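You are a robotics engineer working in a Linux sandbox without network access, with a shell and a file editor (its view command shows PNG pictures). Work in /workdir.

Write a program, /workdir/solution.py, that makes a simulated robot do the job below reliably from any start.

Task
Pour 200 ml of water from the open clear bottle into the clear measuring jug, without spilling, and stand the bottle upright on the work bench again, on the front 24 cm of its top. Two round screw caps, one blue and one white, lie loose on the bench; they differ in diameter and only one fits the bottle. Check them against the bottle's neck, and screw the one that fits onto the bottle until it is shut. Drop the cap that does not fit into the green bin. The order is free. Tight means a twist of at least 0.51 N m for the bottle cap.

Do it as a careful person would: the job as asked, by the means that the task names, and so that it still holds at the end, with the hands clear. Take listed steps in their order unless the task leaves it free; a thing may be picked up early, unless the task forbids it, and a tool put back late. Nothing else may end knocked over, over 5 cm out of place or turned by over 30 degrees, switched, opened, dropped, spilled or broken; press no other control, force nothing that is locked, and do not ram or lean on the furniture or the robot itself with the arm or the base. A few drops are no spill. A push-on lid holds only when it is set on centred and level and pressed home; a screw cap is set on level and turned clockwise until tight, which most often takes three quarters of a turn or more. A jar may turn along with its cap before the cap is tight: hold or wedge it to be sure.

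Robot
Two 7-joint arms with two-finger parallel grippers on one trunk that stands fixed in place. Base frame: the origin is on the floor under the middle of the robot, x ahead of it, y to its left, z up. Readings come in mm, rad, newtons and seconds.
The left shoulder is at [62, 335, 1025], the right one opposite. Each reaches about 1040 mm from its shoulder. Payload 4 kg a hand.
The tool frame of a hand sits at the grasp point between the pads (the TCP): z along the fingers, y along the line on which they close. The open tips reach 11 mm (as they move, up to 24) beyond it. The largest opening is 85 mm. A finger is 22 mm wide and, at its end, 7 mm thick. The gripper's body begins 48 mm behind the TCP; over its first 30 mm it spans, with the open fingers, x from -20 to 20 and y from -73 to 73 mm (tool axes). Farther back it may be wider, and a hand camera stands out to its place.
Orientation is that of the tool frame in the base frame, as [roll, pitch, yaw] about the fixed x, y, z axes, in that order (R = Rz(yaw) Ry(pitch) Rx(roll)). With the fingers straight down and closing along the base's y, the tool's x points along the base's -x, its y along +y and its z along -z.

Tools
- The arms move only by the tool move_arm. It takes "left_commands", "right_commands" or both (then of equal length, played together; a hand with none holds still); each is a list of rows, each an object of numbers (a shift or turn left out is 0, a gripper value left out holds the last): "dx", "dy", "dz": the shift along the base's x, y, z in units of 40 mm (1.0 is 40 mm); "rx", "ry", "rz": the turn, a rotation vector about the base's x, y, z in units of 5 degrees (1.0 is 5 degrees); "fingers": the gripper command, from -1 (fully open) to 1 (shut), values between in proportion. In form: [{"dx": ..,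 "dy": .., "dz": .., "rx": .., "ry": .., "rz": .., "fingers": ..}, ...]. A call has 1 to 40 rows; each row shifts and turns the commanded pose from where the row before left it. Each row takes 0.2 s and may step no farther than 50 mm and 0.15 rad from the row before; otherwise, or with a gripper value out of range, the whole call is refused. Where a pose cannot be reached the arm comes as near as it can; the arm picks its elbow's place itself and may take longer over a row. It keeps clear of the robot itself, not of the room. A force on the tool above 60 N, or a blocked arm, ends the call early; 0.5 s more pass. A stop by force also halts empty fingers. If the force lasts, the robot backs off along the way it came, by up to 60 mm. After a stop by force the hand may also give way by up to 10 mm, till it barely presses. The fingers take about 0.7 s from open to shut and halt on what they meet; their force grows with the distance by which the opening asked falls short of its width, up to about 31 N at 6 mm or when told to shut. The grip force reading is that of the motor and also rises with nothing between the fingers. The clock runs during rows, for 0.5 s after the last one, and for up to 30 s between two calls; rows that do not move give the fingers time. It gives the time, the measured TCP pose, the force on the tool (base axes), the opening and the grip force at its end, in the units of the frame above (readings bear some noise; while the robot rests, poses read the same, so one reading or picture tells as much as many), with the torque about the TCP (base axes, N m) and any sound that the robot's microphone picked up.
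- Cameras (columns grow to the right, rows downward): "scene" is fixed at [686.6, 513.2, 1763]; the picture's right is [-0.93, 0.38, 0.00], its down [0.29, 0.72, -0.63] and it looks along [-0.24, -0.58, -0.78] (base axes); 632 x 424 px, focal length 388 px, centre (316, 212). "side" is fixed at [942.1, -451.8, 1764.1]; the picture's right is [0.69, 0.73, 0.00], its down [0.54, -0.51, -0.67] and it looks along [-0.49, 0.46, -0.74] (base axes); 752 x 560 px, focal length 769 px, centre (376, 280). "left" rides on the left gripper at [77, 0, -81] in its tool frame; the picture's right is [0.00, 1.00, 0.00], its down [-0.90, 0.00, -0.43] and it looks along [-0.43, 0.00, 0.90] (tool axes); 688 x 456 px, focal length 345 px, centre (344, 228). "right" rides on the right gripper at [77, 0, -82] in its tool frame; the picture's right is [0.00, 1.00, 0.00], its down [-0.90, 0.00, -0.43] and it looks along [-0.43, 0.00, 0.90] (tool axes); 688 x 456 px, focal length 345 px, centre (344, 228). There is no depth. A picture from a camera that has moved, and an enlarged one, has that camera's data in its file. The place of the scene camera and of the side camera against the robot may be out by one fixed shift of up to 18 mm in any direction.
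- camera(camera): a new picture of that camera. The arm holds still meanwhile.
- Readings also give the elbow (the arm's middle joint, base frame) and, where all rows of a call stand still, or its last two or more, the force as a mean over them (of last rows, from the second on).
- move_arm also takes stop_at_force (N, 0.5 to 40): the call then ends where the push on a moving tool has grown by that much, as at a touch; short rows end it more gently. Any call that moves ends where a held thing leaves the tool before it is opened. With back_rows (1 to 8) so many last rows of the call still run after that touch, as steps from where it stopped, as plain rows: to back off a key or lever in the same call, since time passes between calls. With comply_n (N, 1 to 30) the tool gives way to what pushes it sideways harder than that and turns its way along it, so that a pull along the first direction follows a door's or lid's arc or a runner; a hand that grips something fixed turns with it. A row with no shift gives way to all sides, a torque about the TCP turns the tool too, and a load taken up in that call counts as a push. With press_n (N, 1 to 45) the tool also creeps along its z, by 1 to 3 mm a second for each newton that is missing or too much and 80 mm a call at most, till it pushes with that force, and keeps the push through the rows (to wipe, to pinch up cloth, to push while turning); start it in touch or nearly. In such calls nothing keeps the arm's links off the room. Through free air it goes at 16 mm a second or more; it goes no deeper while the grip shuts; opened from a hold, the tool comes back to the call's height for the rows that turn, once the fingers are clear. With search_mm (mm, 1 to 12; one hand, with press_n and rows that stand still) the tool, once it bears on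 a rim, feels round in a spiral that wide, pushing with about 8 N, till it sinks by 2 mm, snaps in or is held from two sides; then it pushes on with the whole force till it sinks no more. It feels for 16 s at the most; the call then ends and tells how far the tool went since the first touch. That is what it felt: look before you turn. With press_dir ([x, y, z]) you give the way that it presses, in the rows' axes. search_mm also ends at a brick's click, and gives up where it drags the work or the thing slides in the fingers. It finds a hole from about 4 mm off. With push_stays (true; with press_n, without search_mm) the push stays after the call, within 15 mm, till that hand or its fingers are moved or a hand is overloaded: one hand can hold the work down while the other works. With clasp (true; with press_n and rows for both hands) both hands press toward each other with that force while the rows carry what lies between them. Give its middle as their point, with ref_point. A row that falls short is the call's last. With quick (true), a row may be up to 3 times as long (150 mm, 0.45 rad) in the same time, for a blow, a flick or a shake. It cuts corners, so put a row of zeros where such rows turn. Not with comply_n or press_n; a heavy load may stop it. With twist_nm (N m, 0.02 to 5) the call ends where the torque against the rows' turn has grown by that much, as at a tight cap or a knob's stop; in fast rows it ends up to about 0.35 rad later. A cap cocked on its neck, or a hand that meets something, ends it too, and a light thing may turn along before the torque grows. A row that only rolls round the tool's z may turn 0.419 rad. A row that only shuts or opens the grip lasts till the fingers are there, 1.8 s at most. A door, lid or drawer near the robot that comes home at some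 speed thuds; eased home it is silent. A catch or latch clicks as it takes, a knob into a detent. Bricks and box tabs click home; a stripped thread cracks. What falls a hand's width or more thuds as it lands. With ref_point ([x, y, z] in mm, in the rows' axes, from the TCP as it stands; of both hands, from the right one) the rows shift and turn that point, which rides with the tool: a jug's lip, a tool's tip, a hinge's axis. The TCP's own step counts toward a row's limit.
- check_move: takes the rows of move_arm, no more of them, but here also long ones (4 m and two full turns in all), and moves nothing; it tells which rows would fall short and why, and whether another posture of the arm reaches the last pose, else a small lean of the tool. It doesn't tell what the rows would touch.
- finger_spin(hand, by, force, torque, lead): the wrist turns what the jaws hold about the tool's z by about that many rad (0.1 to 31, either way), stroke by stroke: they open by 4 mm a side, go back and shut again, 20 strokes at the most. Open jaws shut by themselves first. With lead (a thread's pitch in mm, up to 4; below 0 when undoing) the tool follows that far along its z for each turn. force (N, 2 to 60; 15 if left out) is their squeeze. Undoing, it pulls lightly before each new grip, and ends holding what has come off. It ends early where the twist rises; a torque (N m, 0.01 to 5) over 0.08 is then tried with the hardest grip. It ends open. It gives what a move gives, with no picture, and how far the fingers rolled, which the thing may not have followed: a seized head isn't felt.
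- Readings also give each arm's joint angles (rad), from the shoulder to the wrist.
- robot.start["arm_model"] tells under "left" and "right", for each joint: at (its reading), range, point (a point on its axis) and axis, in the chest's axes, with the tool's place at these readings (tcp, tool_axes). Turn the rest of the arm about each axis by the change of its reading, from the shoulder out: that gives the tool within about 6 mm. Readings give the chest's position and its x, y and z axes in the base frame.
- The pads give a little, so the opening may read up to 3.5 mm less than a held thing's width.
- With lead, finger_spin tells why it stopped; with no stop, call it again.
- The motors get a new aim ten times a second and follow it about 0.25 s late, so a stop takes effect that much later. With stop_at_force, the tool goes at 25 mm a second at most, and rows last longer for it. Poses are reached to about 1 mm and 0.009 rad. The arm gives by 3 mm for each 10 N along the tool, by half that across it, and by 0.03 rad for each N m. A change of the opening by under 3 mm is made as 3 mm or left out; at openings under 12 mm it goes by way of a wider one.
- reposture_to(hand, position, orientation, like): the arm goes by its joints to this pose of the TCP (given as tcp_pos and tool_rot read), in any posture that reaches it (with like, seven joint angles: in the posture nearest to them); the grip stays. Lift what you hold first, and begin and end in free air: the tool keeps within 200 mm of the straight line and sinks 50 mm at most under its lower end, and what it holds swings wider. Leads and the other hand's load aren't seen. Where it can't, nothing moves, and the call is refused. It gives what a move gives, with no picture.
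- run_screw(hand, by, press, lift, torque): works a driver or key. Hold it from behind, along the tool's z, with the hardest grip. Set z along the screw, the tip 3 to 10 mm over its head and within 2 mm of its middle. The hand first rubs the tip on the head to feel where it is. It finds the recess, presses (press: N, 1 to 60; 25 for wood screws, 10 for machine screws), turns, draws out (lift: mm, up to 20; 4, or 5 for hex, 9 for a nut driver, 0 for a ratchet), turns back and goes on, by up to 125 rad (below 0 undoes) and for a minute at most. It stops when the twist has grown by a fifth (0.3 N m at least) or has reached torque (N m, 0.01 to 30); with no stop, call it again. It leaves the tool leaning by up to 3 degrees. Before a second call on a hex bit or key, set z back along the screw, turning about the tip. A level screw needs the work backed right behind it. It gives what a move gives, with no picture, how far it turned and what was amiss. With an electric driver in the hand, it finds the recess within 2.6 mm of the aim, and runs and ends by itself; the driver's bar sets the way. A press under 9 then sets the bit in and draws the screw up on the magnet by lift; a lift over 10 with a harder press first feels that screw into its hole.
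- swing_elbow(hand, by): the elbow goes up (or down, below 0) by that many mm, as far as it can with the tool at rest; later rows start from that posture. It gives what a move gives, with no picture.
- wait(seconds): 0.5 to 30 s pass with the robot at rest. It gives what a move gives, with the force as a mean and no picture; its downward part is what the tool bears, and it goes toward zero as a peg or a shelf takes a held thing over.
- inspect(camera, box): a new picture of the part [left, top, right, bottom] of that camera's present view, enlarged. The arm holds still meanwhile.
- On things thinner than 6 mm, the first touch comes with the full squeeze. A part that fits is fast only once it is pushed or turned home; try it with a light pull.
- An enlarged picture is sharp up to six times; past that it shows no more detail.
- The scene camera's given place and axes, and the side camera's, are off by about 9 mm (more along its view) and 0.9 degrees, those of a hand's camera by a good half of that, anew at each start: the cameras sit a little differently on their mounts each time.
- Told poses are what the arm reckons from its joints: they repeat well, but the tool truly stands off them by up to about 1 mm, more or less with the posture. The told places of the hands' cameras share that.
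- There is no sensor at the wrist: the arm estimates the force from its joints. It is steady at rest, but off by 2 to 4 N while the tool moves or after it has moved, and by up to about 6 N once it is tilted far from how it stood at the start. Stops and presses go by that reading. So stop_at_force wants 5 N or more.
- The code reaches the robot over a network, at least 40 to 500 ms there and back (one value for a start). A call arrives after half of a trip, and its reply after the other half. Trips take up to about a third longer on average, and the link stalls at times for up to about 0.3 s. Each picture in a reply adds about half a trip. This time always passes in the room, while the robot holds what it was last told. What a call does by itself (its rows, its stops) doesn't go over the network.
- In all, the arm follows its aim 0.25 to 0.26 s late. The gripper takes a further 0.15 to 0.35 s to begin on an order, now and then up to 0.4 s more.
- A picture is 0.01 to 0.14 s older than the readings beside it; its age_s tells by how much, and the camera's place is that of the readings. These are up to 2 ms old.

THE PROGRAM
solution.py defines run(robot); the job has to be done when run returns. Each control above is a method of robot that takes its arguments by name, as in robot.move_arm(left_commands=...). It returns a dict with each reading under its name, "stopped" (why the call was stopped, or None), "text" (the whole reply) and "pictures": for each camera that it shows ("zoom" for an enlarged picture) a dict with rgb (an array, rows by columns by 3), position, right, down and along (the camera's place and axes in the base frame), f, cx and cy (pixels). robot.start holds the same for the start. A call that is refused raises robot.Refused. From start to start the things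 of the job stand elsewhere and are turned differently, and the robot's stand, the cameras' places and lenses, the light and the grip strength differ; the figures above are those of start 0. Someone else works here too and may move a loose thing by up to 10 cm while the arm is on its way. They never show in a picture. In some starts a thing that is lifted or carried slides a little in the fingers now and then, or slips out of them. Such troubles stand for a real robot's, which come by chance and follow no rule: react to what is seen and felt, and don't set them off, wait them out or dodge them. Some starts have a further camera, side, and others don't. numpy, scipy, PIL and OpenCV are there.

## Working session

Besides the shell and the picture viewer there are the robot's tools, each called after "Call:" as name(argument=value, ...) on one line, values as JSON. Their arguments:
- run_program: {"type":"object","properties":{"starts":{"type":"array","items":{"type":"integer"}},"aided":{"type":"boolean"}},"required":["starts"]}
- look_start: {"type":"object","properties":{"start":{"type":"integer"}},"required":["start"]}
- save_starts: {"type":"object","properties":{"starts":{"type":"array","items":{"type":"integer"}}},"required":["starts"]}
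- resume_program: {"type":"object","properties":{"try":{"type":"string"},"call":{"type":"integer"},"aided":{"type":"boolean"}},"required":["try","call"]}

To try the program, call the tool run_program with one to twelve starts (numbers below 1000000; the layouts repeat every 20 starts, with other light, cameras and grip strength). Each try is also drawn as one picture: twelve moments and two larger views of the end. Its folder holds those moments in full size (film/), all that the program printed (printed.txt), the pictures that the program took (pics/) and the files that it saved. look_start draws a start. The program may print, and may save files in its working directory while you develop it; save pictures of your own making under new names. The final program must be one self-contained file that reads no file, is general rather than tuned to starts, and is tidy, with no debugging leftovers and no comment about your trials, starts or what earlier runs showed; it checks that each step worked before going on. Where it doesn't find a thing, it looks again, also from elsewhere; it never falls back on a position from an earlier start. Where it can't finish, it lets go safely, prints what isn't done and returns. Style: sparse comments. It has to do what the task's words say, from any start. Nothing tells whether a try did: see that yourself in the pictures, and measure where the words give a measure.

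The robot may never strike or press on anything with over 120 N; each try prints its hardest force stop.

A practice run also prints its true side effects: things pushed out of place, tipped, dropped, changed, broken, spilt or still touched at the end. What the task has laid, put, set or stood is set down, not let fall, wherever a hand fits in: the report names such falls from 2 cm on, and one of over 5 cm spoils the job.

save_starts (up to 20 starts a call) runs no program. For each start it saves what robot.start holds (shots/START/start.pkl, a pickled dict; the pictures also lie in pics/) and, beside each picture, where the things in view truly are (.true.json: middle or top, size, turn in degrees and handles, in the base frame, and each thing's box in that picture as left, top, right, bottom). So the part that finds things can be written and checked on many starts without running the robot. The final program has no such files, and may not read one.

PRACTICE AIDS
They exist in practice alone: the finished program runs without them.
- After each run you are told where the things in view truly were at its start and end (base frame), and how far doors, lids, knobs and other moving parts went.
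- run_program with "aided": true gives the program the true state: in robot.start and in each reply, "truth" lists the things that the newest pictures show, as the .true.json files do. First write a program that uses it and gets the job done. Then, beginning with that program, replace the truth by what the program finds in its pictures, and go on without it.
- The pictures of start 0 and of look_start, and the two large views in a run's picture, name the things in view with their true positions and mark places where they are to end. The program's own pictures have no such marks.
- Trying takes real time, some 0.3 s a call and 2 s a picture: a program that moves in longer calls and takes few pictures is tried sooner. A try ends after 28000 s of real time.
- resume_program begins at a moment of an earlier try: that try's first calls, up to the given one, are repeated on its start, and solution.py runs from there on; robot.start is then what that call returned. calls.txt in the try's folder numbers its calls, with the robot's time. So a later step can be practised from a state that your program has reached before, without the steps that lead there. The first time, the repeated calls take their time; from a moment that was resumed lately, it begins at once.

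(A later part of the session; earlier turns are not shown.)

```bash
cd /workdir; ls; ls dev; wc -l dev/*.py; cat mk.sh; cat dev/p0_head.py dev/p1_view.py
```

```text
dev
mk.sh
old
pics
runs
shots
solution.py
start0
tmp
base.py
calib.py
e1.py
e2.py
e3.py
e4.py
e5.py
exp_lib.py
kin.py
p0_head.py
p1_view.py
p2_things.py
p3_arm.py
p4_job.py
p9_dev.py
s1.py
x_flip.py
  149 dev/base.py
   82 dev/calib.py
   29 dev/e1.py
   34 dev/e2.py
   86 dev/e3.py
   73 dev/e4.py
   19 dev/e5.py
   43 dev/exp_lib.py
   56 dev/kin.py
  115 dev/p0_head.py
  178 dev/p1_view.py
  330 dev/p2_things.py
  205 dev/p3_arm.py
  502 dev/p4_job.py
   64 dev/p9_dev.py
   17 dev/s1.py
   14 dev/x_flip.py
 1996 total
#!/bin/bash
# mk.sh dry|wet [extra]: development build
cd /workdir
{ cat dev/p[0-8]_*.py; [ "$1" = dry ] && echo "DRY = True" || echo "DRY = False"; cat dev/p9_dev.py; [ -n "$2" ] && cat $2; } > solution.py
python3 -c "import solution" && wc -l solution.py
"""Pours 200 ml into the jug, stands the bottle, screws on the cap that fits and bins the other."""
import itertools
from collections import namedtuple
from functools import cached_property

import cv2
import numpy as np
from scipy.ndimage import gaussian_filter1d
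from scipy.optimize import least_squares
from scipy.spatial.transform import Rotation as Rot

UP = np.array([0.0, 0.0, 1.0])
LEFT = np.array([0.0, 1.0, 0.0])
FLAT = np.array([1.0, 1.0, 0.0])

WANTED_ML = 200
TIGHT_NM = 0.75
FRONT_STRIP = 240

# Sizes in mm.
BOTTLE_R, BOTTLE_H, NECK_R, SEAT_Z = 36, 198, 18, 188
COLLAR_R, COLLAR_BAND, COLLAR_Z = 21, 3.6, 180.5
BOTTLE_OUTLINE = (0, 133, 177, BOTTLE_H + 6), (BOTTLE_R, BOTTLE_R, COLLAR_R, COLLAR_R)
JUG_H, JUG_FOOT_R, JUG_RIM_R, JUG_WALL, JUG_FLOOR = 145, 50, 60, 2.2, 4
CAP_H = 16
BIN_HALF, BIN_H = np.array([80, 57.5]), 60


class Trouble(Exception):
    thing = None


class Missing(Trouble):
    def __init__(self, thing):
        super().__init__(f'the {thing.name} is not seen where it was')
        self.thing = thing


def norm(v):
    return np.linalg.norm(v, axis=-1)


def unit(v):
    return v / np.maximum(norm(v), 1e-9)[..., None]


def rotv(v):
    return Rot.from_rotvec(v).as_matrix()


def logv(R):
    return Rot.from_matrix(R).as_rotvec()


def toward(heading):
    a = np.radians(heading)
    return np.stack([np.cos(a), np.sin(a), 0 * a], -1)


def bearing(v):
    return np.degrees(np.arctan2(v[1], v[0]))


def turned(degrees, axis=UP):
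    return rotv(np.radians(degrees) * axis)


def aim(heading, dip, roll=0):
    """Tool axes with the fingers toward a heading and dipped below level; at roll 0 the camera is on top."""
    z = toward(heading) * np.cos(np.radians(dip)) - UP * np.sin(np.radians(dip))
    y = toward(heading - 90)
    return turned(roll, z) @ np.column_stack([np.cross(y, z), y, z])


def circle(r, z, n=48):
    return r * toward(np.arange(n) * 360 / n) + z * UP


def grid(*axes):
    return np.stack(np.meshgrid(*axes, indexing='ij'), -1)


def span(half, step):
    return np.arange(-round(half / step), round(half / step) + 1) * step


def jug_radius(z):
    return JUG_FOOT_R + (JUG_RIM_R - JUG_FOOT_R) * z / JUG_H


class Pose(namedtuple('Pose', 'p R')):
    def __matmul__(self, other):
        return Pose(self.place(other.p), self.R @ other.R)

    @property
    def inverse(self):
        return Pose(-self.p @ self.R, self.R.T)

    def place(self, points):
        return self.p + points @ self.R.T

    def shifted(self, by):
        return Pose(self.p + by, self.R)

    def back(self, mm):
        return self.shifted(-mm * self.R[:, 2])

    def step_to(self, other):
        return other.p - self.p, logv(other.R @ self.R.T)

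    def line_to(self, other, mm):
        """Even steps of at most mm that end at the other pose."""
        shift, turn = self.step_to(other)
        count = int(norm(shift) / mm) + 1
        return [Pose(self.p + shift * k / count, rotv(turn * k / count) @ self.R) for k in range(1, count + 1)]


# ---------------------------------------------------------------- pictures

def sample(image, uv):
    """The image's values at these pixels; zero outside it."""
    flat = uv.reshape(-1, 2).astype(np.float32)
    padded = np.resize(flat, (len(flat) // 1024 + 1, 1024, 2))
    out = cv2.remap(image, padded, None, cv2.INTER_LINEAR)
    return out.reshape(-1, *image.shape[2:])[:len(flat)].reshape(uv.shape[:-1] + image.shape[2:])


def blur(image, sigma):
    return cv2.GaussianBlur(np.float32(image), (0, 0), sigma)


def camera_pose(picture):
    axes = np.column_stack([picture['right'], picture['down'], picture['along']])
    return Pose(np.array(picture['position'], float), Rot.from_matrix(axes).as_matrix())


class View:
    """A picture with its lens and the pose of its camera."""

    def __init__(self, picture, eye):
        self.picture, self.eye = picture, eye
        self.f, self.centre = picture['f'], np.array([picture['cx'], picture['cy']]) - 0.5
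        self.size = np.array(picture['rgb'].shape[1::-1])

    @property
    def rgb(self):
        return np.float32(self.picture['rgb'])

    def within(self, frame):
        return View(self.picture, frame.inverse @ self.eye)

    def project(self, P):
        q = (P - self.eye.p) @ self.eye.R
        return self.centre + self.f * q[..., :2] / np.maximum(q[..., 2:], 1e-3)

    def shows(self, P):
        uv = self.project(P)
        return ((uv > 1) & (uv < self.size - 2)).all(-1)

    def shows_lit(self, P):
        """Whether the points are in the picture and not behind anything as dark as the fingers."""
        return sample(self.rgb, self.project(P)).max(-1) > 85

    def box_round(self, P):
        uv = self.project(P)
        return np.r_[np.maximum(uv.min(0) - 6, 0), np.minimum(uv.max(0) + 6, self.size)]

    @cached_property
    def grain(self):
        """Direction of the edge at each pixel, as a doubled angle; faint edges count almost like strong ones."""
        smooth = blur(np.log(self.rgb + 12), 0.9)
        gy, gx = np.gradient(smooth, axis=(0, 1))
        power = (gx * gx + gy * gy).sum(2)
        field = np.dstack([(gx * gx - gy * gy).sum(2), (2 * gx * gy).sum(2)])
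        return blur(field / (power + max(4 * np.percentile(power, 30), 6e-5))[..., None], 1.0)

    def tint(self, channel, others):
        rgb = self.rgb
        own, rest, light = rgb[..., channel], rgb[..., others].max(2), rgb.sum(2)
        tint = blur((own - rest) / (own + rest + 20), 0.7)
        return tint - np.median(tint[light >= np.percentile(light, 60)])

    @cached_property
    def blue(self):
        return np.clip(self.tint(2, [0]) / 0.15, 0, 1)

    @cached_property
    def green(self):
        return np.clip(self.tint(1, [0, 2]) / 0.06 - 0.7, 0, 1)

    @cached_property
    def white(self):
        return np.log(self.rgb.min(2) + 12) / 0.16 - 4 * self.blue

    def along(self, curve):
        """How well edges run along a curve [..., point, 3], at each of its points, from -1 to 1."""
        uv = self.project(curve)
        tx, ty = np.moveaxis(unit(np.gradient(uv, axis=-2)), -1, 0)
        field = sample(self.grain, uv)
        return field[..., 0] * (ty * ty - tx * tx) - field[..., 1] * 2 * tx * ty

    def edges_near(self, image, P, across, reach):
        """Steepest rise of the image within reach (px) of each point: its pixel, the way across, its slope."""
        uv = self.project(P)
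        t = unit(self.project(P + 0.1 * across[0]) - uv)
        n = t[:, ::-1] * [1, -1]
        n *= np.sign(((self.project(P + 0.1 * across[1]) - uv) * n).sum(1))[:, None]
        steps = span(reach, 0.1)
        q = uv[:, None] + n[:, None] * steps[:, None]
        rise = sample(image, q + 0.8 * n[:, None]) - sample(image, q - 0.8 * n[:, None])
        rise = rise if rise.ndim == 2 else norm(rise)
        top = np.maximum(rise - 0.8 * rise.max(1, keepdims=True), 1e-9)
        return uv + n * (top @ steps / top.sum(1))[:, None], n, rise.max(1) * self.shows(P)


def pad_edges():
    """Points on the edges of the open finger pads (tool axes), with the way along and toward the bright side."""
    lines = [((-11, 42.6, -18), (-11, 42.6, 6), (-1, 0, 0)), ((-7, 42.6, 11), (7, 42.6, 11), (0, 0, 1)),
             ((11, 45, 7.47), (11, 48, 7.47), (0, 0, 1)), ((11, 44, -24), (11, 44, 5), (0, 1, 0)),
             ((11, 45, -26.44), (11, 48, -26.44), (0, 0, 1)), ((11, 49.07, -24), (11, 49.07, -8), (0, -1, 0))]
    rows = [(P, unit(b - a), bright) for a, b, bright in np.array(lines)
            for P in np.linspace(a, b, max(5, int(norm(b - a) / 1.5)))]
    return np.moveaxis(np.concatenate([rows, np.multiply(rows, [1, -1, 1])]), 1, 0)


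def mount_error(views, mount):
    """How a hand camera sits off its told mount, from the open finger pads that all its pictures show."""
    view = View(dict(views[0].picture, rgb=np.mean([v.rgb for v in views], 0)), mount)
    grey = view.rgb.mean(2)
    P, *across = pad_edges()
    n = view.edges_near(grey, P, across, 1)[1]

    def contrast(shifts):
        uv, soft = view.project(P - (shifts @ mount.R.T)[:, None]), blur(grey, 1.5)
        return np.clip(sample(soft, uv + 1.5 * n) - sample(soft, uv - 1.5 * n), -15, 15).sum(1)

    def moved(x):
        view.eye = mount @ Pose(x[:3], rotv(x[3:6]))
        return view

    def misses(x):
        off = ((moved(x).project(P) - seen) * n).sum(1) + x[6] * np.clip(slope / 30, 0, 1)
        return np.r_[off * np.clip(slope / 8, 0, 1), x[3:6] / 0.03, x[6]]

    x = np.r_[best_of(contrast, grid(span(12, 0.8), span(12, 0.8), span(18, 1.2)))[0], 0, 0, 0, 0]
    for reach in (4, 2.5, 2, 2):
        seen, n, slope = moved(x).edges_near(blur(grey, 0.7), P, across, reach)
        x = least_squares(misses, x, loss='cauchy', f_scale=0.25, x_scale=[1] * 3 + [0.01] * 3 + [1]).x
    if np.median(abs(misses(x))) > 0.5:
        raise Trouble('a hand camera does not show the fingers where they should be')
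    return Pose(x[:3], rotv(x[3:6]))


def outline_score(views, curves):
    return sum(v.along(curves).mean(-1) for v in views)


def best_of(score, points):
    """The point with the highest score, and that score."""
    points = points.reshape(-1, 3)
    scores = np.concatenate([score(part) for part in np.array_split(points, len(points) // 2000 + 1)])
    return points[scores.argmax()], scores.max()


def climb(score, point, steps):
    """Refines a point on ever finer grids; returns it with its score."""
    for scale in (1, 0.4, 0.16):
        point, top = best_of(score, point + scale * grid(*[span(3, 1) * step if step else [0] for step in steps]))
    return point, top


def area(centre, half, step):
    half = np.broadcast_to(half, 2)
    return centre + grid(span(half[0], step), span(half[1], step), [0]).reshape(-1, 3)


def fit_disc(views, top, r, free):
    """Fits a circle [x, y, z, r, tilt about x, about y] to the edges near it; free lists what may change."""
    x = np.r_[top, r, 0, 0]
    out = circle(1, 0, 72)

    def misses(values):
        x[free] = values
        rim = Pose(x[:3], rotv([*x[4:], 0])).place(x[3] * out)
        return np.concatenate([((v.project(rim) - uv) * n).sum(1) * np.clip(slope / 12, 0, 1)
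                               for v, (uv, n, slope) in zip(views, seen)])

    for reach in (2.5, 1.2, 0.8):
        rim = Pose(x[:3], rotv([*x[4:], 0])).place(x[3] * out)
        seen = [v.edges_near(blur(v.rgb, 0.7), rim, (np.cross(UP, out), out),
                             max(reach * v.f / norm(v.eye.p - x[:3]), 1.5)) for v in views]
        x[free] = least_squares(misses, x[free], loss='cauchy', f_scale=0.4, x_scale='jac').x
    return Pose(x[:3], rotv([*x[4:], 0])), x[3]
```

```bash
cd /workdir; cat dev/p2_things.py
```

```text
# ---------------------------------------------------------------- the things on the bench

class Thing:
    """Something that stands on the bench with its foot there.

    MARKS are the points that a picture taken from over EYE_HEIGHT must show, LEAST is the lowest score
    of a picture that does, and POSTS make up the body: (offset along the yaw, heights, radii).
    """

    EYE_HEIGHT = 0
    foot, yaw = None, 0.0

    def __init__(self, name):
        self.name = name

    def gap(self, P):
        gaps = []
        for offset, heights, radii in self.POSTS:
            q = P - self.foot - offset * toward(self.yaw)
            gaps.append(corner_gap(norm(q[..., :2]) - np.interp(q[..., 2], heights, radii), q[..., 2] - heights[-1]))
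        return np.min(gaps, 0)

    def marks(self):
        return Pose(self.foot, turned(self.yaw)).place(self.MARKS)

    def refine(self, views, foot):
        return climb(lambda feet: self.score(views, feet), foot, (1.5, 1.5, 0))

    def likeliest(self, views, places):
        return self.refine(views, best_of(lambda feet: self.score(views, feet), places)[0])

    def accept(self, views, foot, score):
        if score < self.LEAST * max(sum(v.shows(foot + self.MARKS).mean() for v in views), 2):
            return False
        self.foot = foot
        return True

    def stays(self, views):
        return self.accept(views, *self.refine(views, self.foot))

    def search(self, views, places):
        """Moves the thing to the place where the views show it best, if they show it at all."""
        return self.accept(views, *self.likeliest(views, places))


def corner_gap(a, b):
    return np.hypot(np.maximum(a, 0), np.maximum(b, 0)) + np.minimum(np.maximum(a, b), 0)


class Bottle(Thing):
    """It is told by the thin blue collar under its neck, or by the cap once that is on."""

    POSTS = [(0, *BOTTLE_OUTLINE)]
    MARKS = circle(COLLAR_R - COLLAR_BAND / 2, COLLAR_Z, 24)
    SKIN = np.concatenate([circle(np.interp(z, *BOTTLE_OUTLINE), z, 16) for z in np.linspace(0, BOTTLE_H, 16)])
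    LEAST, EYE_HEIGHT = 0.17, COLLAR_Z + 10
    width, cap = 2 * BOTTLE_R, None

    def score(self, views, feet):
        if self.cap:
            return self.cap.score(views, feet + SEAT_Z * UP)
        return self.collar_score(views, feet[:, None] + self.MARKS)

    def slide(self, view):
        """How far the held bottle has slid down between the pads, from a view in the bottle's own frame."""
        foot, score = best_of(lambda feet: self.score([view], feet), grid(span(8, 1), [0], np.arange(-36, 4.0)))
        DBG('bottle slide', foot, score)
        return foot * UP * (score > self.LEAST)

    def collar_radius(self, views):
        radii = np.arange(14, 28, 0.1)
        rings = self.foot + np.array([circle(r - COLLAR_BAND / 2, COLLAR_Z, 24) for r in radii])
        return radii[gaussian_filter1d(self.collar_score(views, rings), 6).argmax()]

    @staticmethod
    def collar_score(views, ring):
        total = 0
        for v in views:
            uv = v.project(ring)
            across = unit(np.gradient(uv, axis=-2))[..., ::-1] * [1, -1] * (v.f / norm(ring - v.eye.p))[..., None]
            blue = [sample(v.blue, uv + across * mm) for mm in (-5.5, -0.7, 0.7, 5.5)]
            total = total + np.maximum((blue[1] + blue[2]) / 2 - np.maximum(blue[0], blue[3]), -0.2).mean(-1)
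        return total


class Jug(Thing):
    """Its yaw points to the handle."""

    POSTS = [(0, (0, JUG_H), (JUG_FOOT_R, JUG_RIM_R)), (-54, (110, JUG_H), (5, 19)),
             (70, (0, 140), (15, 15)), (90, (0, 140), (15, 15))]
    MARKS = np.concatenate([circle(JUG_RIM_R, JUG_H, 16), circle(JUG_FOOT_R, 0, 16)])
    LEAST = 0.28

    def score(self, views, feet):
        rim = outline_score(views, feet[:, None] + circle(JUG_RIM_R - 1, JUG_H, 32))
        floor = outline_score(views, feet[:, None] + circle(jug_radius(JUG_FLOOR) - JUG_WALL, JUG_FLOOR, 32))
        heights = np.linspace(10, JUG_H - 10, 8)[:, None]
        flanks = 0
        for v, sign in itertools.product(views, (1, -1)):
            to_eye = (v.eye.p - feet) * FLAT
            cos = (jug_radius(v.eye.p[2] - feet[:, 2]) / norm(to_eye))[:, None]
            out = unit(to_eye) * cos + sign * np.cross(UP, unit(to_eye)) * np.sqrt(np.maximum(1 - cos ** 2, 0))
            line = feet[:, None] + out[:, None] * jug_radius(heights) + heights * UP
            flanks = flanks + v.along(line).mean(-1) * (cos[:, 0] < 0.9)
        return (rim + floor + flanks / 2) / 3

    def search(self, views, places):
        if not super().search(views, places):
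            return False
        handle_and_spout = [((64, 10, 133), (86, 10, 133)), ((95, 10, 45), (95, 10, 120)),
                            ((-54, 24, JUG_H), (-68, 7, JUG_H))]
        lines = np.array([np.linspace(*ends, 8) * [1, side, 1] for ends in handle_and_spout for side in (1, -1)])
        self.yaw = max(range(0, 360, 2), key=lambda yaw: outline_score(views, self.foot + lines @ turned(yaw).T).sum())
        return True


class Cap(Thing):
    POSTS = [(0, (0, CAP_H), (25, 25))]
    MARKS = circle(24, CAP_H, 16)
    SKIN = circle(24, 0, 16)
    LEAST = 0.35

    def __init__(self, colour, shade):
        """Shade allows for the dimmer inside of a cap that lies open side up."""
        super().__init__(colour + ' cap')
        self.colour, self.shade, self.radii, self.width = colour, shade, (20.5, 23.5), None

    def score(self, views, feet):
        top = feet[:, None] + CAP_H * UP
        total = 0
        for v in views:
            inside, outside = (np.sort(sample(getattr(v, self.colour), v.project(top + circle(r, 0, 12))))
                               for r in (14, 34))
            rim = np.max([v.along(top + circle(r, 0, 24)).mean(-1) for r in self.radii], 0)
            total = total + rim * np.clip(2 * (inside[:, 2] + self.shade - outside[:, 6]), 0, 1)
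        return total

    def measure(self, views):
        """Measures the cap's width and returns the height of what it lies on."""
        top, r = fit_disc(views, self.foot + CAP_H * UP, 22, [0, 1, 2, 3])
        self.radii, self.width = (r,), 2 * r + 0.6
        return top.p[2] - CAP_H

    @staticmethod
    def grasp(lean):
        """The tool's pose in the cap's own frame, leaning by so many degrees, with the fingertips just off the bench."""
        tilt = np.radians(abs(lean))
        return Pose((3 + 8.8 * np.cos(tilt) + 11 * np.sin(tilt)) * UP, aim(0, 90 - lean)).back(14)

    def slide(self, view):
        """How far the held cap has slid between the pads, from a view in the cap's own frame."""
        near = (self.radii[0] - 0.3) * toward(span(48, 4))
        arcs = np.array([near, CAP_H * UP + near, CAP_H * UP - near])

        def score(feet):
            return view.along(feet[:, None, None] + arcs).mean((1, 2))

        return climb(score, best_of(score, grid(span(10, 0.4), [0], span(12, 0.4)))[0], (0.3, 0, 0.3))[0]

    def open_side_up(self, view):
        """Whether a view in the cap's own frame shows a light rim, a darker wall and the edge of a floor inside."""
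        r, far = self.radii[0], toward(180 + span(48, 4))
        arcs = np.arange(r - 5, r, 0.5)[:, None, None] * far + CAP_H * UP
        light = sample(view.rgb.sum(2) + 30, view.project(arcs)).mean(1)
        floor = max(view.along((r - 2) * far + z * UP).mean() for z in range(6))
        DBG('open side', light.max() / light[0], floor)
        return light.max() > 1.3 * light[0] and floor > 0.45


class Bin(Thing):
    CORNERS = np.array([[1, 1, 1], [-1, 1, 1], [-1, -1, 1], [1, -1, 1]]) * np.r_[BIN_HALF - 1, BIN_H]
    RIM = np.linspace(CORNERS, np.roll(CORNERS, 1, 0), 12, axis=1)[:, 1:-1]
    MARKS = RIM.reshape(-1, 3) * [0.9, 0.88, 1]
    LEAST = 0.21

    def from_wall(self, P):
        """Level distance from the wall; below zero inside."""
        q = abs(((P - self.foot) @ turned(self.yaw))[..., :2]) - (BIN_HALF - 2)
        return corner_gap(q[..., 0], q[..., 1])

    def gap(self, P):
        return corner_gap(abs(self.from_wall(P)) - 2, P[..., 2] - self.foot[2] - BIN_H)

    def score(self, views, feet):
        rim, inside = self.RIM @ turned(self.yaw).T, self.MARKS @ turned(self.yaw).T
        total = 0
        for v in views:
            sides = v.along(feet[:, None, None] + rim).mean(2)
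            green = sample(v.green, v.project(feet[:, None] + inside)).mean(1)
            total = total + np.minimum(sides[:, ::2].mean(1), sides[:, 1::2].mean(1)) * green
        return total

    def search(self, views, places):
        tops = places + BIN_H * UP
        showing = sum(v.shows_lit(tops) for v in views)
        green = sum(sample(v.green, v.project(tops)) for v in views) > 0.7 * np.maximum(showing, 1)
        rows = len(np.unique(places[:, 0]))
        count, labels = cv2.connectedComponents(np.uint8(green).reshape(rows, -1))
        if count < 2:
            return False
        patch = places[labels.ravel() == np.bincount(labels.ravel())[1:].argmax() + 1]
        centre, size, angle = cv2.minAreaRect(np.float32(patch[:, :2]))
        before, tries = self.yaw, []
        if self.foot is not None:
            tries.append((self.refine(views, self.foot)[1], before, tuple(self.foot)))
        for self.yaw in angle + 90 * (size[0] < size[1]) + span(8, 2):
            foot, score = self.refine(views, np.r_[centre, patch[0, 2]])
            tries.append((score, self.yaw, tuple(foot)))
        score, yaw, foot = max(tries)
        if score < self.LEAST * 2:
            self.yaw = before
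            return False
        self.foot, self.yaw = np.array(foot), yaw
        return True


class Bench:
    """The bench and what is known of the things on it."""

    def __init__(self, middle):
        self.middle, self.edge = middle, None
        self.bottle, self.jug, self.bin = Bottle('bottle'), Jug('jug'), Bin('green bin')
        self.caps = [Cap('blue', 0), Cap('white', 2)]
        self.things = [self.bottle, self.jug, self.bin, *self.caps]
        self.trusted = []

    @property
    def z(self):
        return self.middle[2]

    @property
    def standing(self):
        return [thing for thing in self.things if thing.foot is not None]

    @property
    def ceiling(self):
        """Height over which nothing stands."""
        return self.z + (JUG_H + 35 if self.bottle.foot is None else BOTTLE_H + 24)

    def find(self, thing, views, anywhere):
        """Looks for the thing in its place, then round it, and then, if asked to, all over the bench."""
        if thing.foot is not None and (thing.stays(views) or thing.search(views, area(thing.foot, 150, 3))):
            return True
        return anywhere and thing.search(views, area(self.middle, (280, 690), 3))

    def measure(self, views):
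        self.middle[2] = np.mean([cap.measure(views) for cap in self.caps])
        for thing in self.things:
            thing.foot = thing.refine(views, np.r_[thing.foot[:2], self.z])[0]
        xs = np.arange(200, min(thing.foot[0] for thing in self.things))
        self.edge = xs[outline_score(views, grid(xs, span(300, 10), [self.z])[:, :, 0]).argmax()]

    def gap(self, P, skip=None):
        return min(thing.gap(P).min() for thing in self.standing if thing is not skip)

    def gear_gap(self, P):
        """Least distance of the points from the zone behind the front strip where equipment may stand."""
        behind, up, from_bin = P[:, 0] - self.edge, P[:, 2] - self.z, self.bin.from_wall(P)
        low = corner_gap(FRONT_STRIP + 25 - behind, up - np.where(from_bin < 90, BIN_H, 100))
        return np.minimum(low, corner_gap(440 - behind, 200 - up))[from_bin > 0].min()

    def share_shown(self, view, thing):
        if view.eye.p[2] < self.z + thing.EYE_HEIGHT or thing in self.trusted:
            return 0
        marks = thing.marks()
        rays = np.linspace(marks, view.eye.p, 40)[1:]
        hidden = [(other.gap(rays) < 2).any(0) for other in self.standing if other not in (thing, self.jug)]
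        return (view.shows_lit(marks) & ~np.any(hidden, 0)).mean()

    def locates(self, view, thing):
        """Whether the view shows enough of the thing, from high enough, to tell its place."""
        return self.share_shown(view, thing) > 0.55 and unit(view.eye.p - thing.marks())[:, 2].min() > 0.42

    def missed(self, view, things):
        """The first of the things, or a later one near it, that the view should show in its place and does not."""
        for thing in things:
            if thing.foot is None or norm(thing.foot - things[0].foot) > 300:
                continue
            share = self.share_shown(view, thing)
            if share > (0.55 if thing is things[0] else 0.8):
                if thing.refine([view], thing.foot)[1] < share * thing.LEAST / 2:
                    return thing
        return None


def millilitres(level):
    r0, r1 = jug_radius(JUG_FLOOR) - JUG_WALL, jug_radius(level) - JUG_WALL
    return np.pi / 3000 * (level - JUG_FLOOR) * (r0 * r0 + r0 * r1 + r1 * r1)


class Gauge:
    """Reads the water in the jug from close-ups, against one taken from the same place while it was empty."""

    LEVELS = np.arange(JUG_FLOOR - 8, 56, 0.2)

    def __init__(self, empty, foot):
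        self.empty = empty
        to_eye = empty.eye.p - foot
        self.facing = bearing(to_eye)
        near = toward(self.facing + span(75, 3))
        sides = toward(self.facing + np.array([[1], [-1]]) * np.degrees(np.arccos(55 / norm(to_eye[:2]))))
        heights = np.linspace(8, 45, 20)[:, None]
        curves = [(circle(jug_radius(JUG_FLOOR) - JUG_WALL, JUG_FLOOR, 96), 2), (near * (JUG_FOOT_R - 0.5) + 0.4 * UP, 1)]
        curves += [(out * (jug_radius(heights) + dr) + heights * UP, 0.3) for out in sides for dr in (0.3, -JUG_WALL)]

        def score(feet):
            return sum(empty.along(feet[:, None] + curve).mean(-1) * weight for curve, weight in curves) / 4.2

        places = np.concatenate([area(foot + dz * UP, 9, 0.45) for dz in (-1.5, 0, 1.5)])
        self.foot, self.fit = climb(score, best_of(score, places)[0], (0.6, 0.6, 0.3))

    def wall(self, angles):
        radii = jug_radius(self.LEVELS) - JUG_WALL
        return self.foot + toward(self.facing + angles) * radii[:, None, None] + self.LEVELS[:, None, None] * UP

    def read(self, view):
        """Millilitres up to the level where a new edge runs round the wall and the changed part of it ends."""
        change = blur(np.log(view.rgb + 12) - np.log(self.empty.rgb + 12), 1.3)
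        change = abs(change - np.median(change, (0, 1))).max(2)
        change = np.clip(change / max(3 * np.percentile(change, 35), 0.02) - 0.6, 0, 1)
        changed = sample(change, view.project(self.wall(180 + span(60, 1)))).mean(1)
        ring = self.wall(span(180, 2))
        edge = (view.along(ring) - 0.7 * np.maximum(self.empty.along(ring), 0)).mean(1)
        score = gaussian_filter1d(edge, 4) - 7 * gaussian_filter1d(changed, 6, order=1)
        if score.max() < 0.05:
            return 0.0
        top = np.maximum(score - 0.7 * score.max(), 0) * (abs(self.LEVELS - self.LEVELS[score.argmax()]) < 4)
        return max(millilitres(top @ self.LEVELS / top.sum()), 0.0)
```

```bash
cd /workdir; cat dev/p3_arm.py; cat dev/p9_dev.py; cat dev/x_flip.py
```

```text
# ---------------------------------------------------------------- the arms

def block(*limits):
    """Points on the faces of a box."""
    P = grid(*[np.linspace(lo, hi, int((hi - lo) / 16) + 2) for lo, hi in limits]).reshape(-1, 3)
    return P[(np.isclose(P, P.min(0)) | np.isclose(P, P.max(0))).any(1)]


HAND = np.concatenate([
    block((-11, 11), (43, 55), (-28, 11)), block((-11, 11), (-55, -43), (-28, 11)), block((-11, 11), (-36, 36), (22, 23)),
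    block((-19, 19), (-74, 74), (-92, -28)), block((-55, -30), (-20, 20), (-118, -82)),
    block((62, 96), (-22, 22), (-113, -83)), block((33, 77), (-45, 45), (-165, -143)),
    *[circle(38 if z > -240 else 50, z, 12) for z in range(-100, -370, -20)]])

# Poses above the bench with joint angles for them, given for the left arm; the right one mirrors it.
STATIONS = {'down': ((410, 400, 1200), (0, 90, -60), (0.1, 0.16, -0.05, 1.2, 0.0, 1.8, 0.95)),
            'level': ((470, 350, 1200), (-75, 10, 0), (-0.45, 0.3, 0.09, 1.85, 1.85, -1.75, -0.9))}


class Arm:
    def __init__(self, robot, side, readings):
        self.robot, self.side, self.readings = robot, side, readings
        self.mirror = 1 if side == 'left' else -1
        model = readings['arm_model'][side]
        shoulder, elbow, wrist = np.array(model['point'])[[1, 3, 5]]
        self.shoulder = readings['chest position'] + shoulder @ np.array(readings['chest axes'])
        self.upper, self.fore, self.hand = norm(np.array([elbow - shoulder, wrist - elbow, model['tcp'] - wrist]))
        self.mount, self.calibrated = self.pose.inverse @ camera_pose(readings['pictures'][side]), False
        self.posture, self.way_out = 'down', []
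        self.load = self.load_pose = None

    def call(self, tool, **arguments):
        try:
            reply = getattr(self.robot, tool)(**arguments)
        except self.robot.Refused as refusal:
            raise Trouble(f'{tool} was refused: {refusal}')
        self.readings.update(reply)
        return reply

    def reading(self, name):
        return np.array(self.readings[f'{self.side}_{name}'])

    @property
    def pose(self):
        return Pose(self.reading('tcp_pos'), Rot.from_euler('xyz', self.reading('tool_rot')).as_matrix())

    @property
    def heading(self):
        return bearing(self.pose.R[:, 1]) + 90

    @property
    def body(self):
        return HAND if self.load is None else np.concatenate([HAND, self.load_pose.place(self.load.SKIN)])

    @property
    def carried(self):
        """The pose of the load's foot."""
        return self.pose @ self.load_pose

    def holding(self, pose):
        """The tool's pose that gives the load this pose."""
        return pose @ self.load_pose.inverse

    def sweep(self, start, end):
        return np.concatenate([step.place(self.body) for step in start.line_to(end, 30)])

    def look(self, box=None, settle=True):
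        if settle:
            self.call('wait', seconds=0.5)
        if box is None:
            picture = self.call('camera', camera=self.side)['pictures'][self.side]
        else:
            picture = self.call('inspect', camera=self.side, box=[round(v) for v in box.tolist()])['pictures']['zoom']
        return View(picture, self.pose @ self.mount)

    def follow_slide(self, view):
        """Corrects the load's pose in the hand by what the view shows."""
        self.load_pose = self.load_pose @ Pose(self.load.slide(view.within(self.carried)), np.eye(3))

    def calibrate(self, views):
        error = mount_error(views, self.mount)
        self.mount, self.calibrated = self.mount @ error, True
        for view in views:
            view.eye = view.eye @ error

    def strain(self, pose):
        """1 if the pose is too far out for the arm, -1 if it is too near, else 0."""
        wrist = pose.back(self.hand).p - self.shoulder
        d, out = norm(wrist), unit(wrist)
        if not 290 < d < self.upper + self.fore - 25:
            return 1 if d > 290 else -1
        along = (d ** 2 + self.upper ** 2 - self.fore ** 2) / (2 * d)
        elbow = out * along + unit(UP - out * out[2]) * np.sqrt(self.upper ** 2 - along ** 2)
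        return int(unit(wrist - elbow) @ pose.R[:, 2] < np.cos(1.96))

    def lifted(self, pose, height):
        """The pose raised until hand and load are over the height, and shifted into reach."""
        pose = pose.shifted(UP * max(0, height - pose.place(self.body)[:, 2].min()))
        inward = unit((self.shoulder - pose.back(self.hand).p) * FLAT)
        for _ in range(25):
            pose = pose.shifted(8 * inward * self.strain(pose))
        return pose

    def vantage(self, target, heading):
        """A pose from which the camera looks down on the target, if possible from that side of it."""
        eye = target + 380 * UP + 130 * toward(heading)
        for _ in range(40):
            along = unit(target + 40 * UP - eye)
            right = unit(np.cross(along, toward(heading)))
            pose = Pose(eye, np.column_stack([right, np.cross(along, right), along])) @ self.mount.inverse
            eye = eye + 10 * unit((self.shoulder - eye) * FLAT) * self.strain(pose)
        return pose

    def rows(self, path, mm, rad):
        rows = []
        for start, end in zip([self.pose, *path], path):
            shift, turn = start.step_to(end)
            count = int(max(norm(shift) / mm, norm(turn) / rad)) + 1
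            step = np.r_[shift / 40, np.degrees(turn) / 5] / count
            rows += [dict(zip(('dx', 'dy', 'dz', 'rx', 'ry', 'rz'), step.tolist()))] * count
        return rows

    def reaches(self, path):
        reply = self.call('check_move', **{self.side + '_commands': self.rows(path, 1000, 1.5)})
        return 'every row is in reach' in reply['text']

    def route(self, way):
        """A path to the first of these poses from which the others are in reach; the tool may spin the long way."""
        end, (shift, turn) = way[0], self.pose.step_to(way[0])
        spin = -2 * np.pi * np.sign(turn @ self.pose.R[:, 2]) * UP
        paths = [[end]]
        if self.posture == 'down':
            paths.append([Pose(self.pose.p + shift * k, rotv(turn * k) @ self.pose.R @ rotv(spin * k))
                          for k in (0.25, 0.5, 0.75, 1)])
        return next((path for path in paths if self.reaches(path + way[1:])), None)

    def push(self, rows, **options):
        for first in range(0, len(rows), 40):
            reply = self.call('move_arm', **{self.side + '_commands': rows[first:first + 40]}, **options)
            if reply['stopped']:
                break
        return reply

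    def follow(self, path, mm=45, rad=0.14, exact=True, **options):
        if isinstance(self.load, Bottle):
            mm, rad = min(mm, 25), min(rad, 0.08)
        stopped = self.push(self.rows(path, mm, rad), **options)['stopped']
        if self.load and not self.grips(self.load):
            lost, self.load = self.load, None
            raise Trouble(f'the {lost.name} has slipped out of the hand')
        shift, turn = self.pose.step_to(path[-1])
        if stopped or exact and (norm(shift) > 8 or norm(turn) > 0.06):
            raise Trouble(f'the {self.side} hand did not get there: {stopped or "out of reach"}')

    def enter(self, pose):
        """A slow step down among the things, to be retraced by leave."""
        self.way_out.append(self.pose)
        self.follow([pose], mm=20, stop_at_force=14)

    def leave(self, height):
        """Retraces the way in and rises until hand and load are over the height."""
        path = self.way_out[::-1] or [self.pose]
        self.way_out = []
        self.follow(path + [self.lifted(path[-1], height)], mm=30)

    def touch_down(self, depth):
        """Lowers the hand by up to depth; tells whether something stopped it."""
        return bool(self.push(self.rows([self.pose.shifted(-depth * UP)], 3, 1), stop_at_force=8)['stopped'])

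    def fingers(self, command):
        self.push([{'fingers': command}])

    def grips(self, thing):
        return abs(self.reading('grip_width') + 1 - thing.width) < 4.5

    def grip(self, thing):
        self.fingers(1)
        if not self.grips(thing):
            raise Trouble(f'the fingers did not close on the {thing.name}')

    def take(self, thing):
        self.grip(thing)
        self.load, self.load_pose = thing, self.pose.inverse @ Pose(thing.foot, turned(self.heading))
        thing.foot = None

    def adopt(self, posture):
        if posture != self.posture:
            self.park(posture)

    def park(self, posture=None):
        posture = posture or self.posture
        (x, y, z), (heading, dip, roll), joints = STATIONS[posture]
        pose = Pose(np.array([x, y * self.mirror, z], float), aim(heading * self.mirror, dip, roll * self.mirror))
        if posture != self.posture:
            self.park()
        path = self.route([pose]) if posture == self.posture else None
        if path is None:
            if isinstance(self.load, Bottle):
                raise Trouble('the bottle cannot be carried back upright')
            self.call('reposture_to', hand=self.side, position=pose.p.tolist(), like=list(joints),
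                      orientation=Rot.from_matrix(pose.R).as_euler('xyz').tolist())
            self.posture = posture
        self.follow(path or [pose])


# ================= development logging (not part of the final program)
import pickle, sys, time, traceback
np.set_printoptions(precision=1, suppress=True, linewidth=200, legacy='1.25')
LOG = dict(views=[], calls=[], notes=[])
TRUTH, NOW = {}, {}
NAME = {'bottle': 'water bottle', 'jug': 'measuring jug', 'green bin': 'passed bin', 'blue cap': 'bottle cap', 'white cap': 'canister cap'}
def DBG(*a):
    LOG['notes'].append((NOW.get('time_s'), len(LOG['calls']), ' '.join(str(round(x, 2)) if isinstance(x, float) else str(x) for x in a)))
def where():
    f, names = sys._getframe(2), []
    while f:
        if isinstance(f.f_locals.get('self'), Job): names.append(f.f_code.co_name)
        f = f.f_back
    return '/'.join(names[::-1])
_call, _look, _run, _missed, _survey, _cal = Arm.call, Arm.look, run, Bench.missed, Job.take_stock, Arm.calibrate
MOUNT = {}
def call(self, tool, **a):
    t0 = time.time()
    try:
        r = _call(self, tool, **a)
    except Trouble as e:
        DBG('refused', e); raise
    NOW.update({k: v for k, v in r.items() if k not in ('pictures', 'truth')})
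    for t in r.get('truth', []): TRUTH[t['name']] = t
    LOG['calls'].append((tool, self.side, where(), a, {k: v for k, v in r.items() if k != 'pictures'}, time.time() - t0))
    if r.get('stopped') and not (tool == 'finger_spin' or a.get('stop_at_force') == 8 or a.get('search_mm')): DBG('stopped', where(), r['stopped'])
    return r
def look(self, box=None, settle=True):
    v = _look(self, box, settle)
    LOG['views'].append(dict(picture=v.picture, pose=tuple(self.pose), tag=where(), side=self.side, truth=dict(TRUTH), now=dict(self.readings, pictures=None), zoom=box is not None))
    MOUNT[self.side] = self.mount
    return v
def cal(self, views):
    _cal(self, views); MOUNT[self.side] = self.mount
def err(t):
    if NAME[t.name] not in TRUTH or t.foot is None: return t.foot
    T = TRUTH[NAME[t.name]]
    return (t.foot[:2] - T['centre'][:2] + (14.5 * toward(T['yaw'])[:2] if t.name == 'jug' else 0))
def missed(self, view, things):
    m = _missed(self, view, things)
    if m: DBG('MISSED', where(), m.name, self.share_shown(view, m), m.refine([view], m.foot)[1], 'err', err(m), 'view', len(LOG['views']) - 1)
    return m
def take_stock(self):
    _survey(self); b = self.bench
    DBG('survey', b.z, b.edge, *[f'{t.name} {err(t)}' for t in b.things], b.jug.yaw, b.bin.yaw, [c.radii[0].round(1) for c in b.caps])
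Arm.call, Arm.look, Bench.missed, Job.take_stock, Arm.calibrate = call, look, missed, take_stock, cal
if DRY:
    def dry(self, pose, read):
        self.poured = 200
    Job.run_water = dry
def run(robot):
    t0 = time.time()
    try:
        _run(robot)
    except Exception:
        print(traceback.format_exc()[-900:]); DBG('CRASH', traceback.format_exc())
    finally:
        for e in LOG['views']:
            e['eye'] = tuple(Pose(*e['pose']) @ MOUNT[e['side']])
        DBG('real', round(time.time() - t0), 'cpu', round(time.process_time()), 'MB', __import__('resource').getrusage(0).ru_maxrss // 1024, {n: round(sum(c[5] for c in LOG['calls'] if c[0] == n)) for n in {c[0] for c in LOG['calls']}})
        pickle.dump(LOG, open('log.pkl', 'wb'))
        open('notes.txt', 'w').write('\n'.join(f'{t} #{n} {s}' for t, n, s in LOG['notes']) + '\n')

_pour = Job.pour
def pour(self):
    if not hasattr(self, 'flipped'):
        self.flipped = True
        for cap in (self.spare, self.fitting):
            self.take_cap(cap, span(36, 6)); self.left.look(); self.set_down(); self.left.leave(self.bench.ceiling)
            self.turn_over(cap)
            self.left.look()
            DBG('flipped', cap.name, cap.foot, TRUTH[NAME[cap.name]])
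        self.withdraw()
        self.trouble = Trouble('test'); self.recover()
    _pour(self)
Job.pour = pour
```

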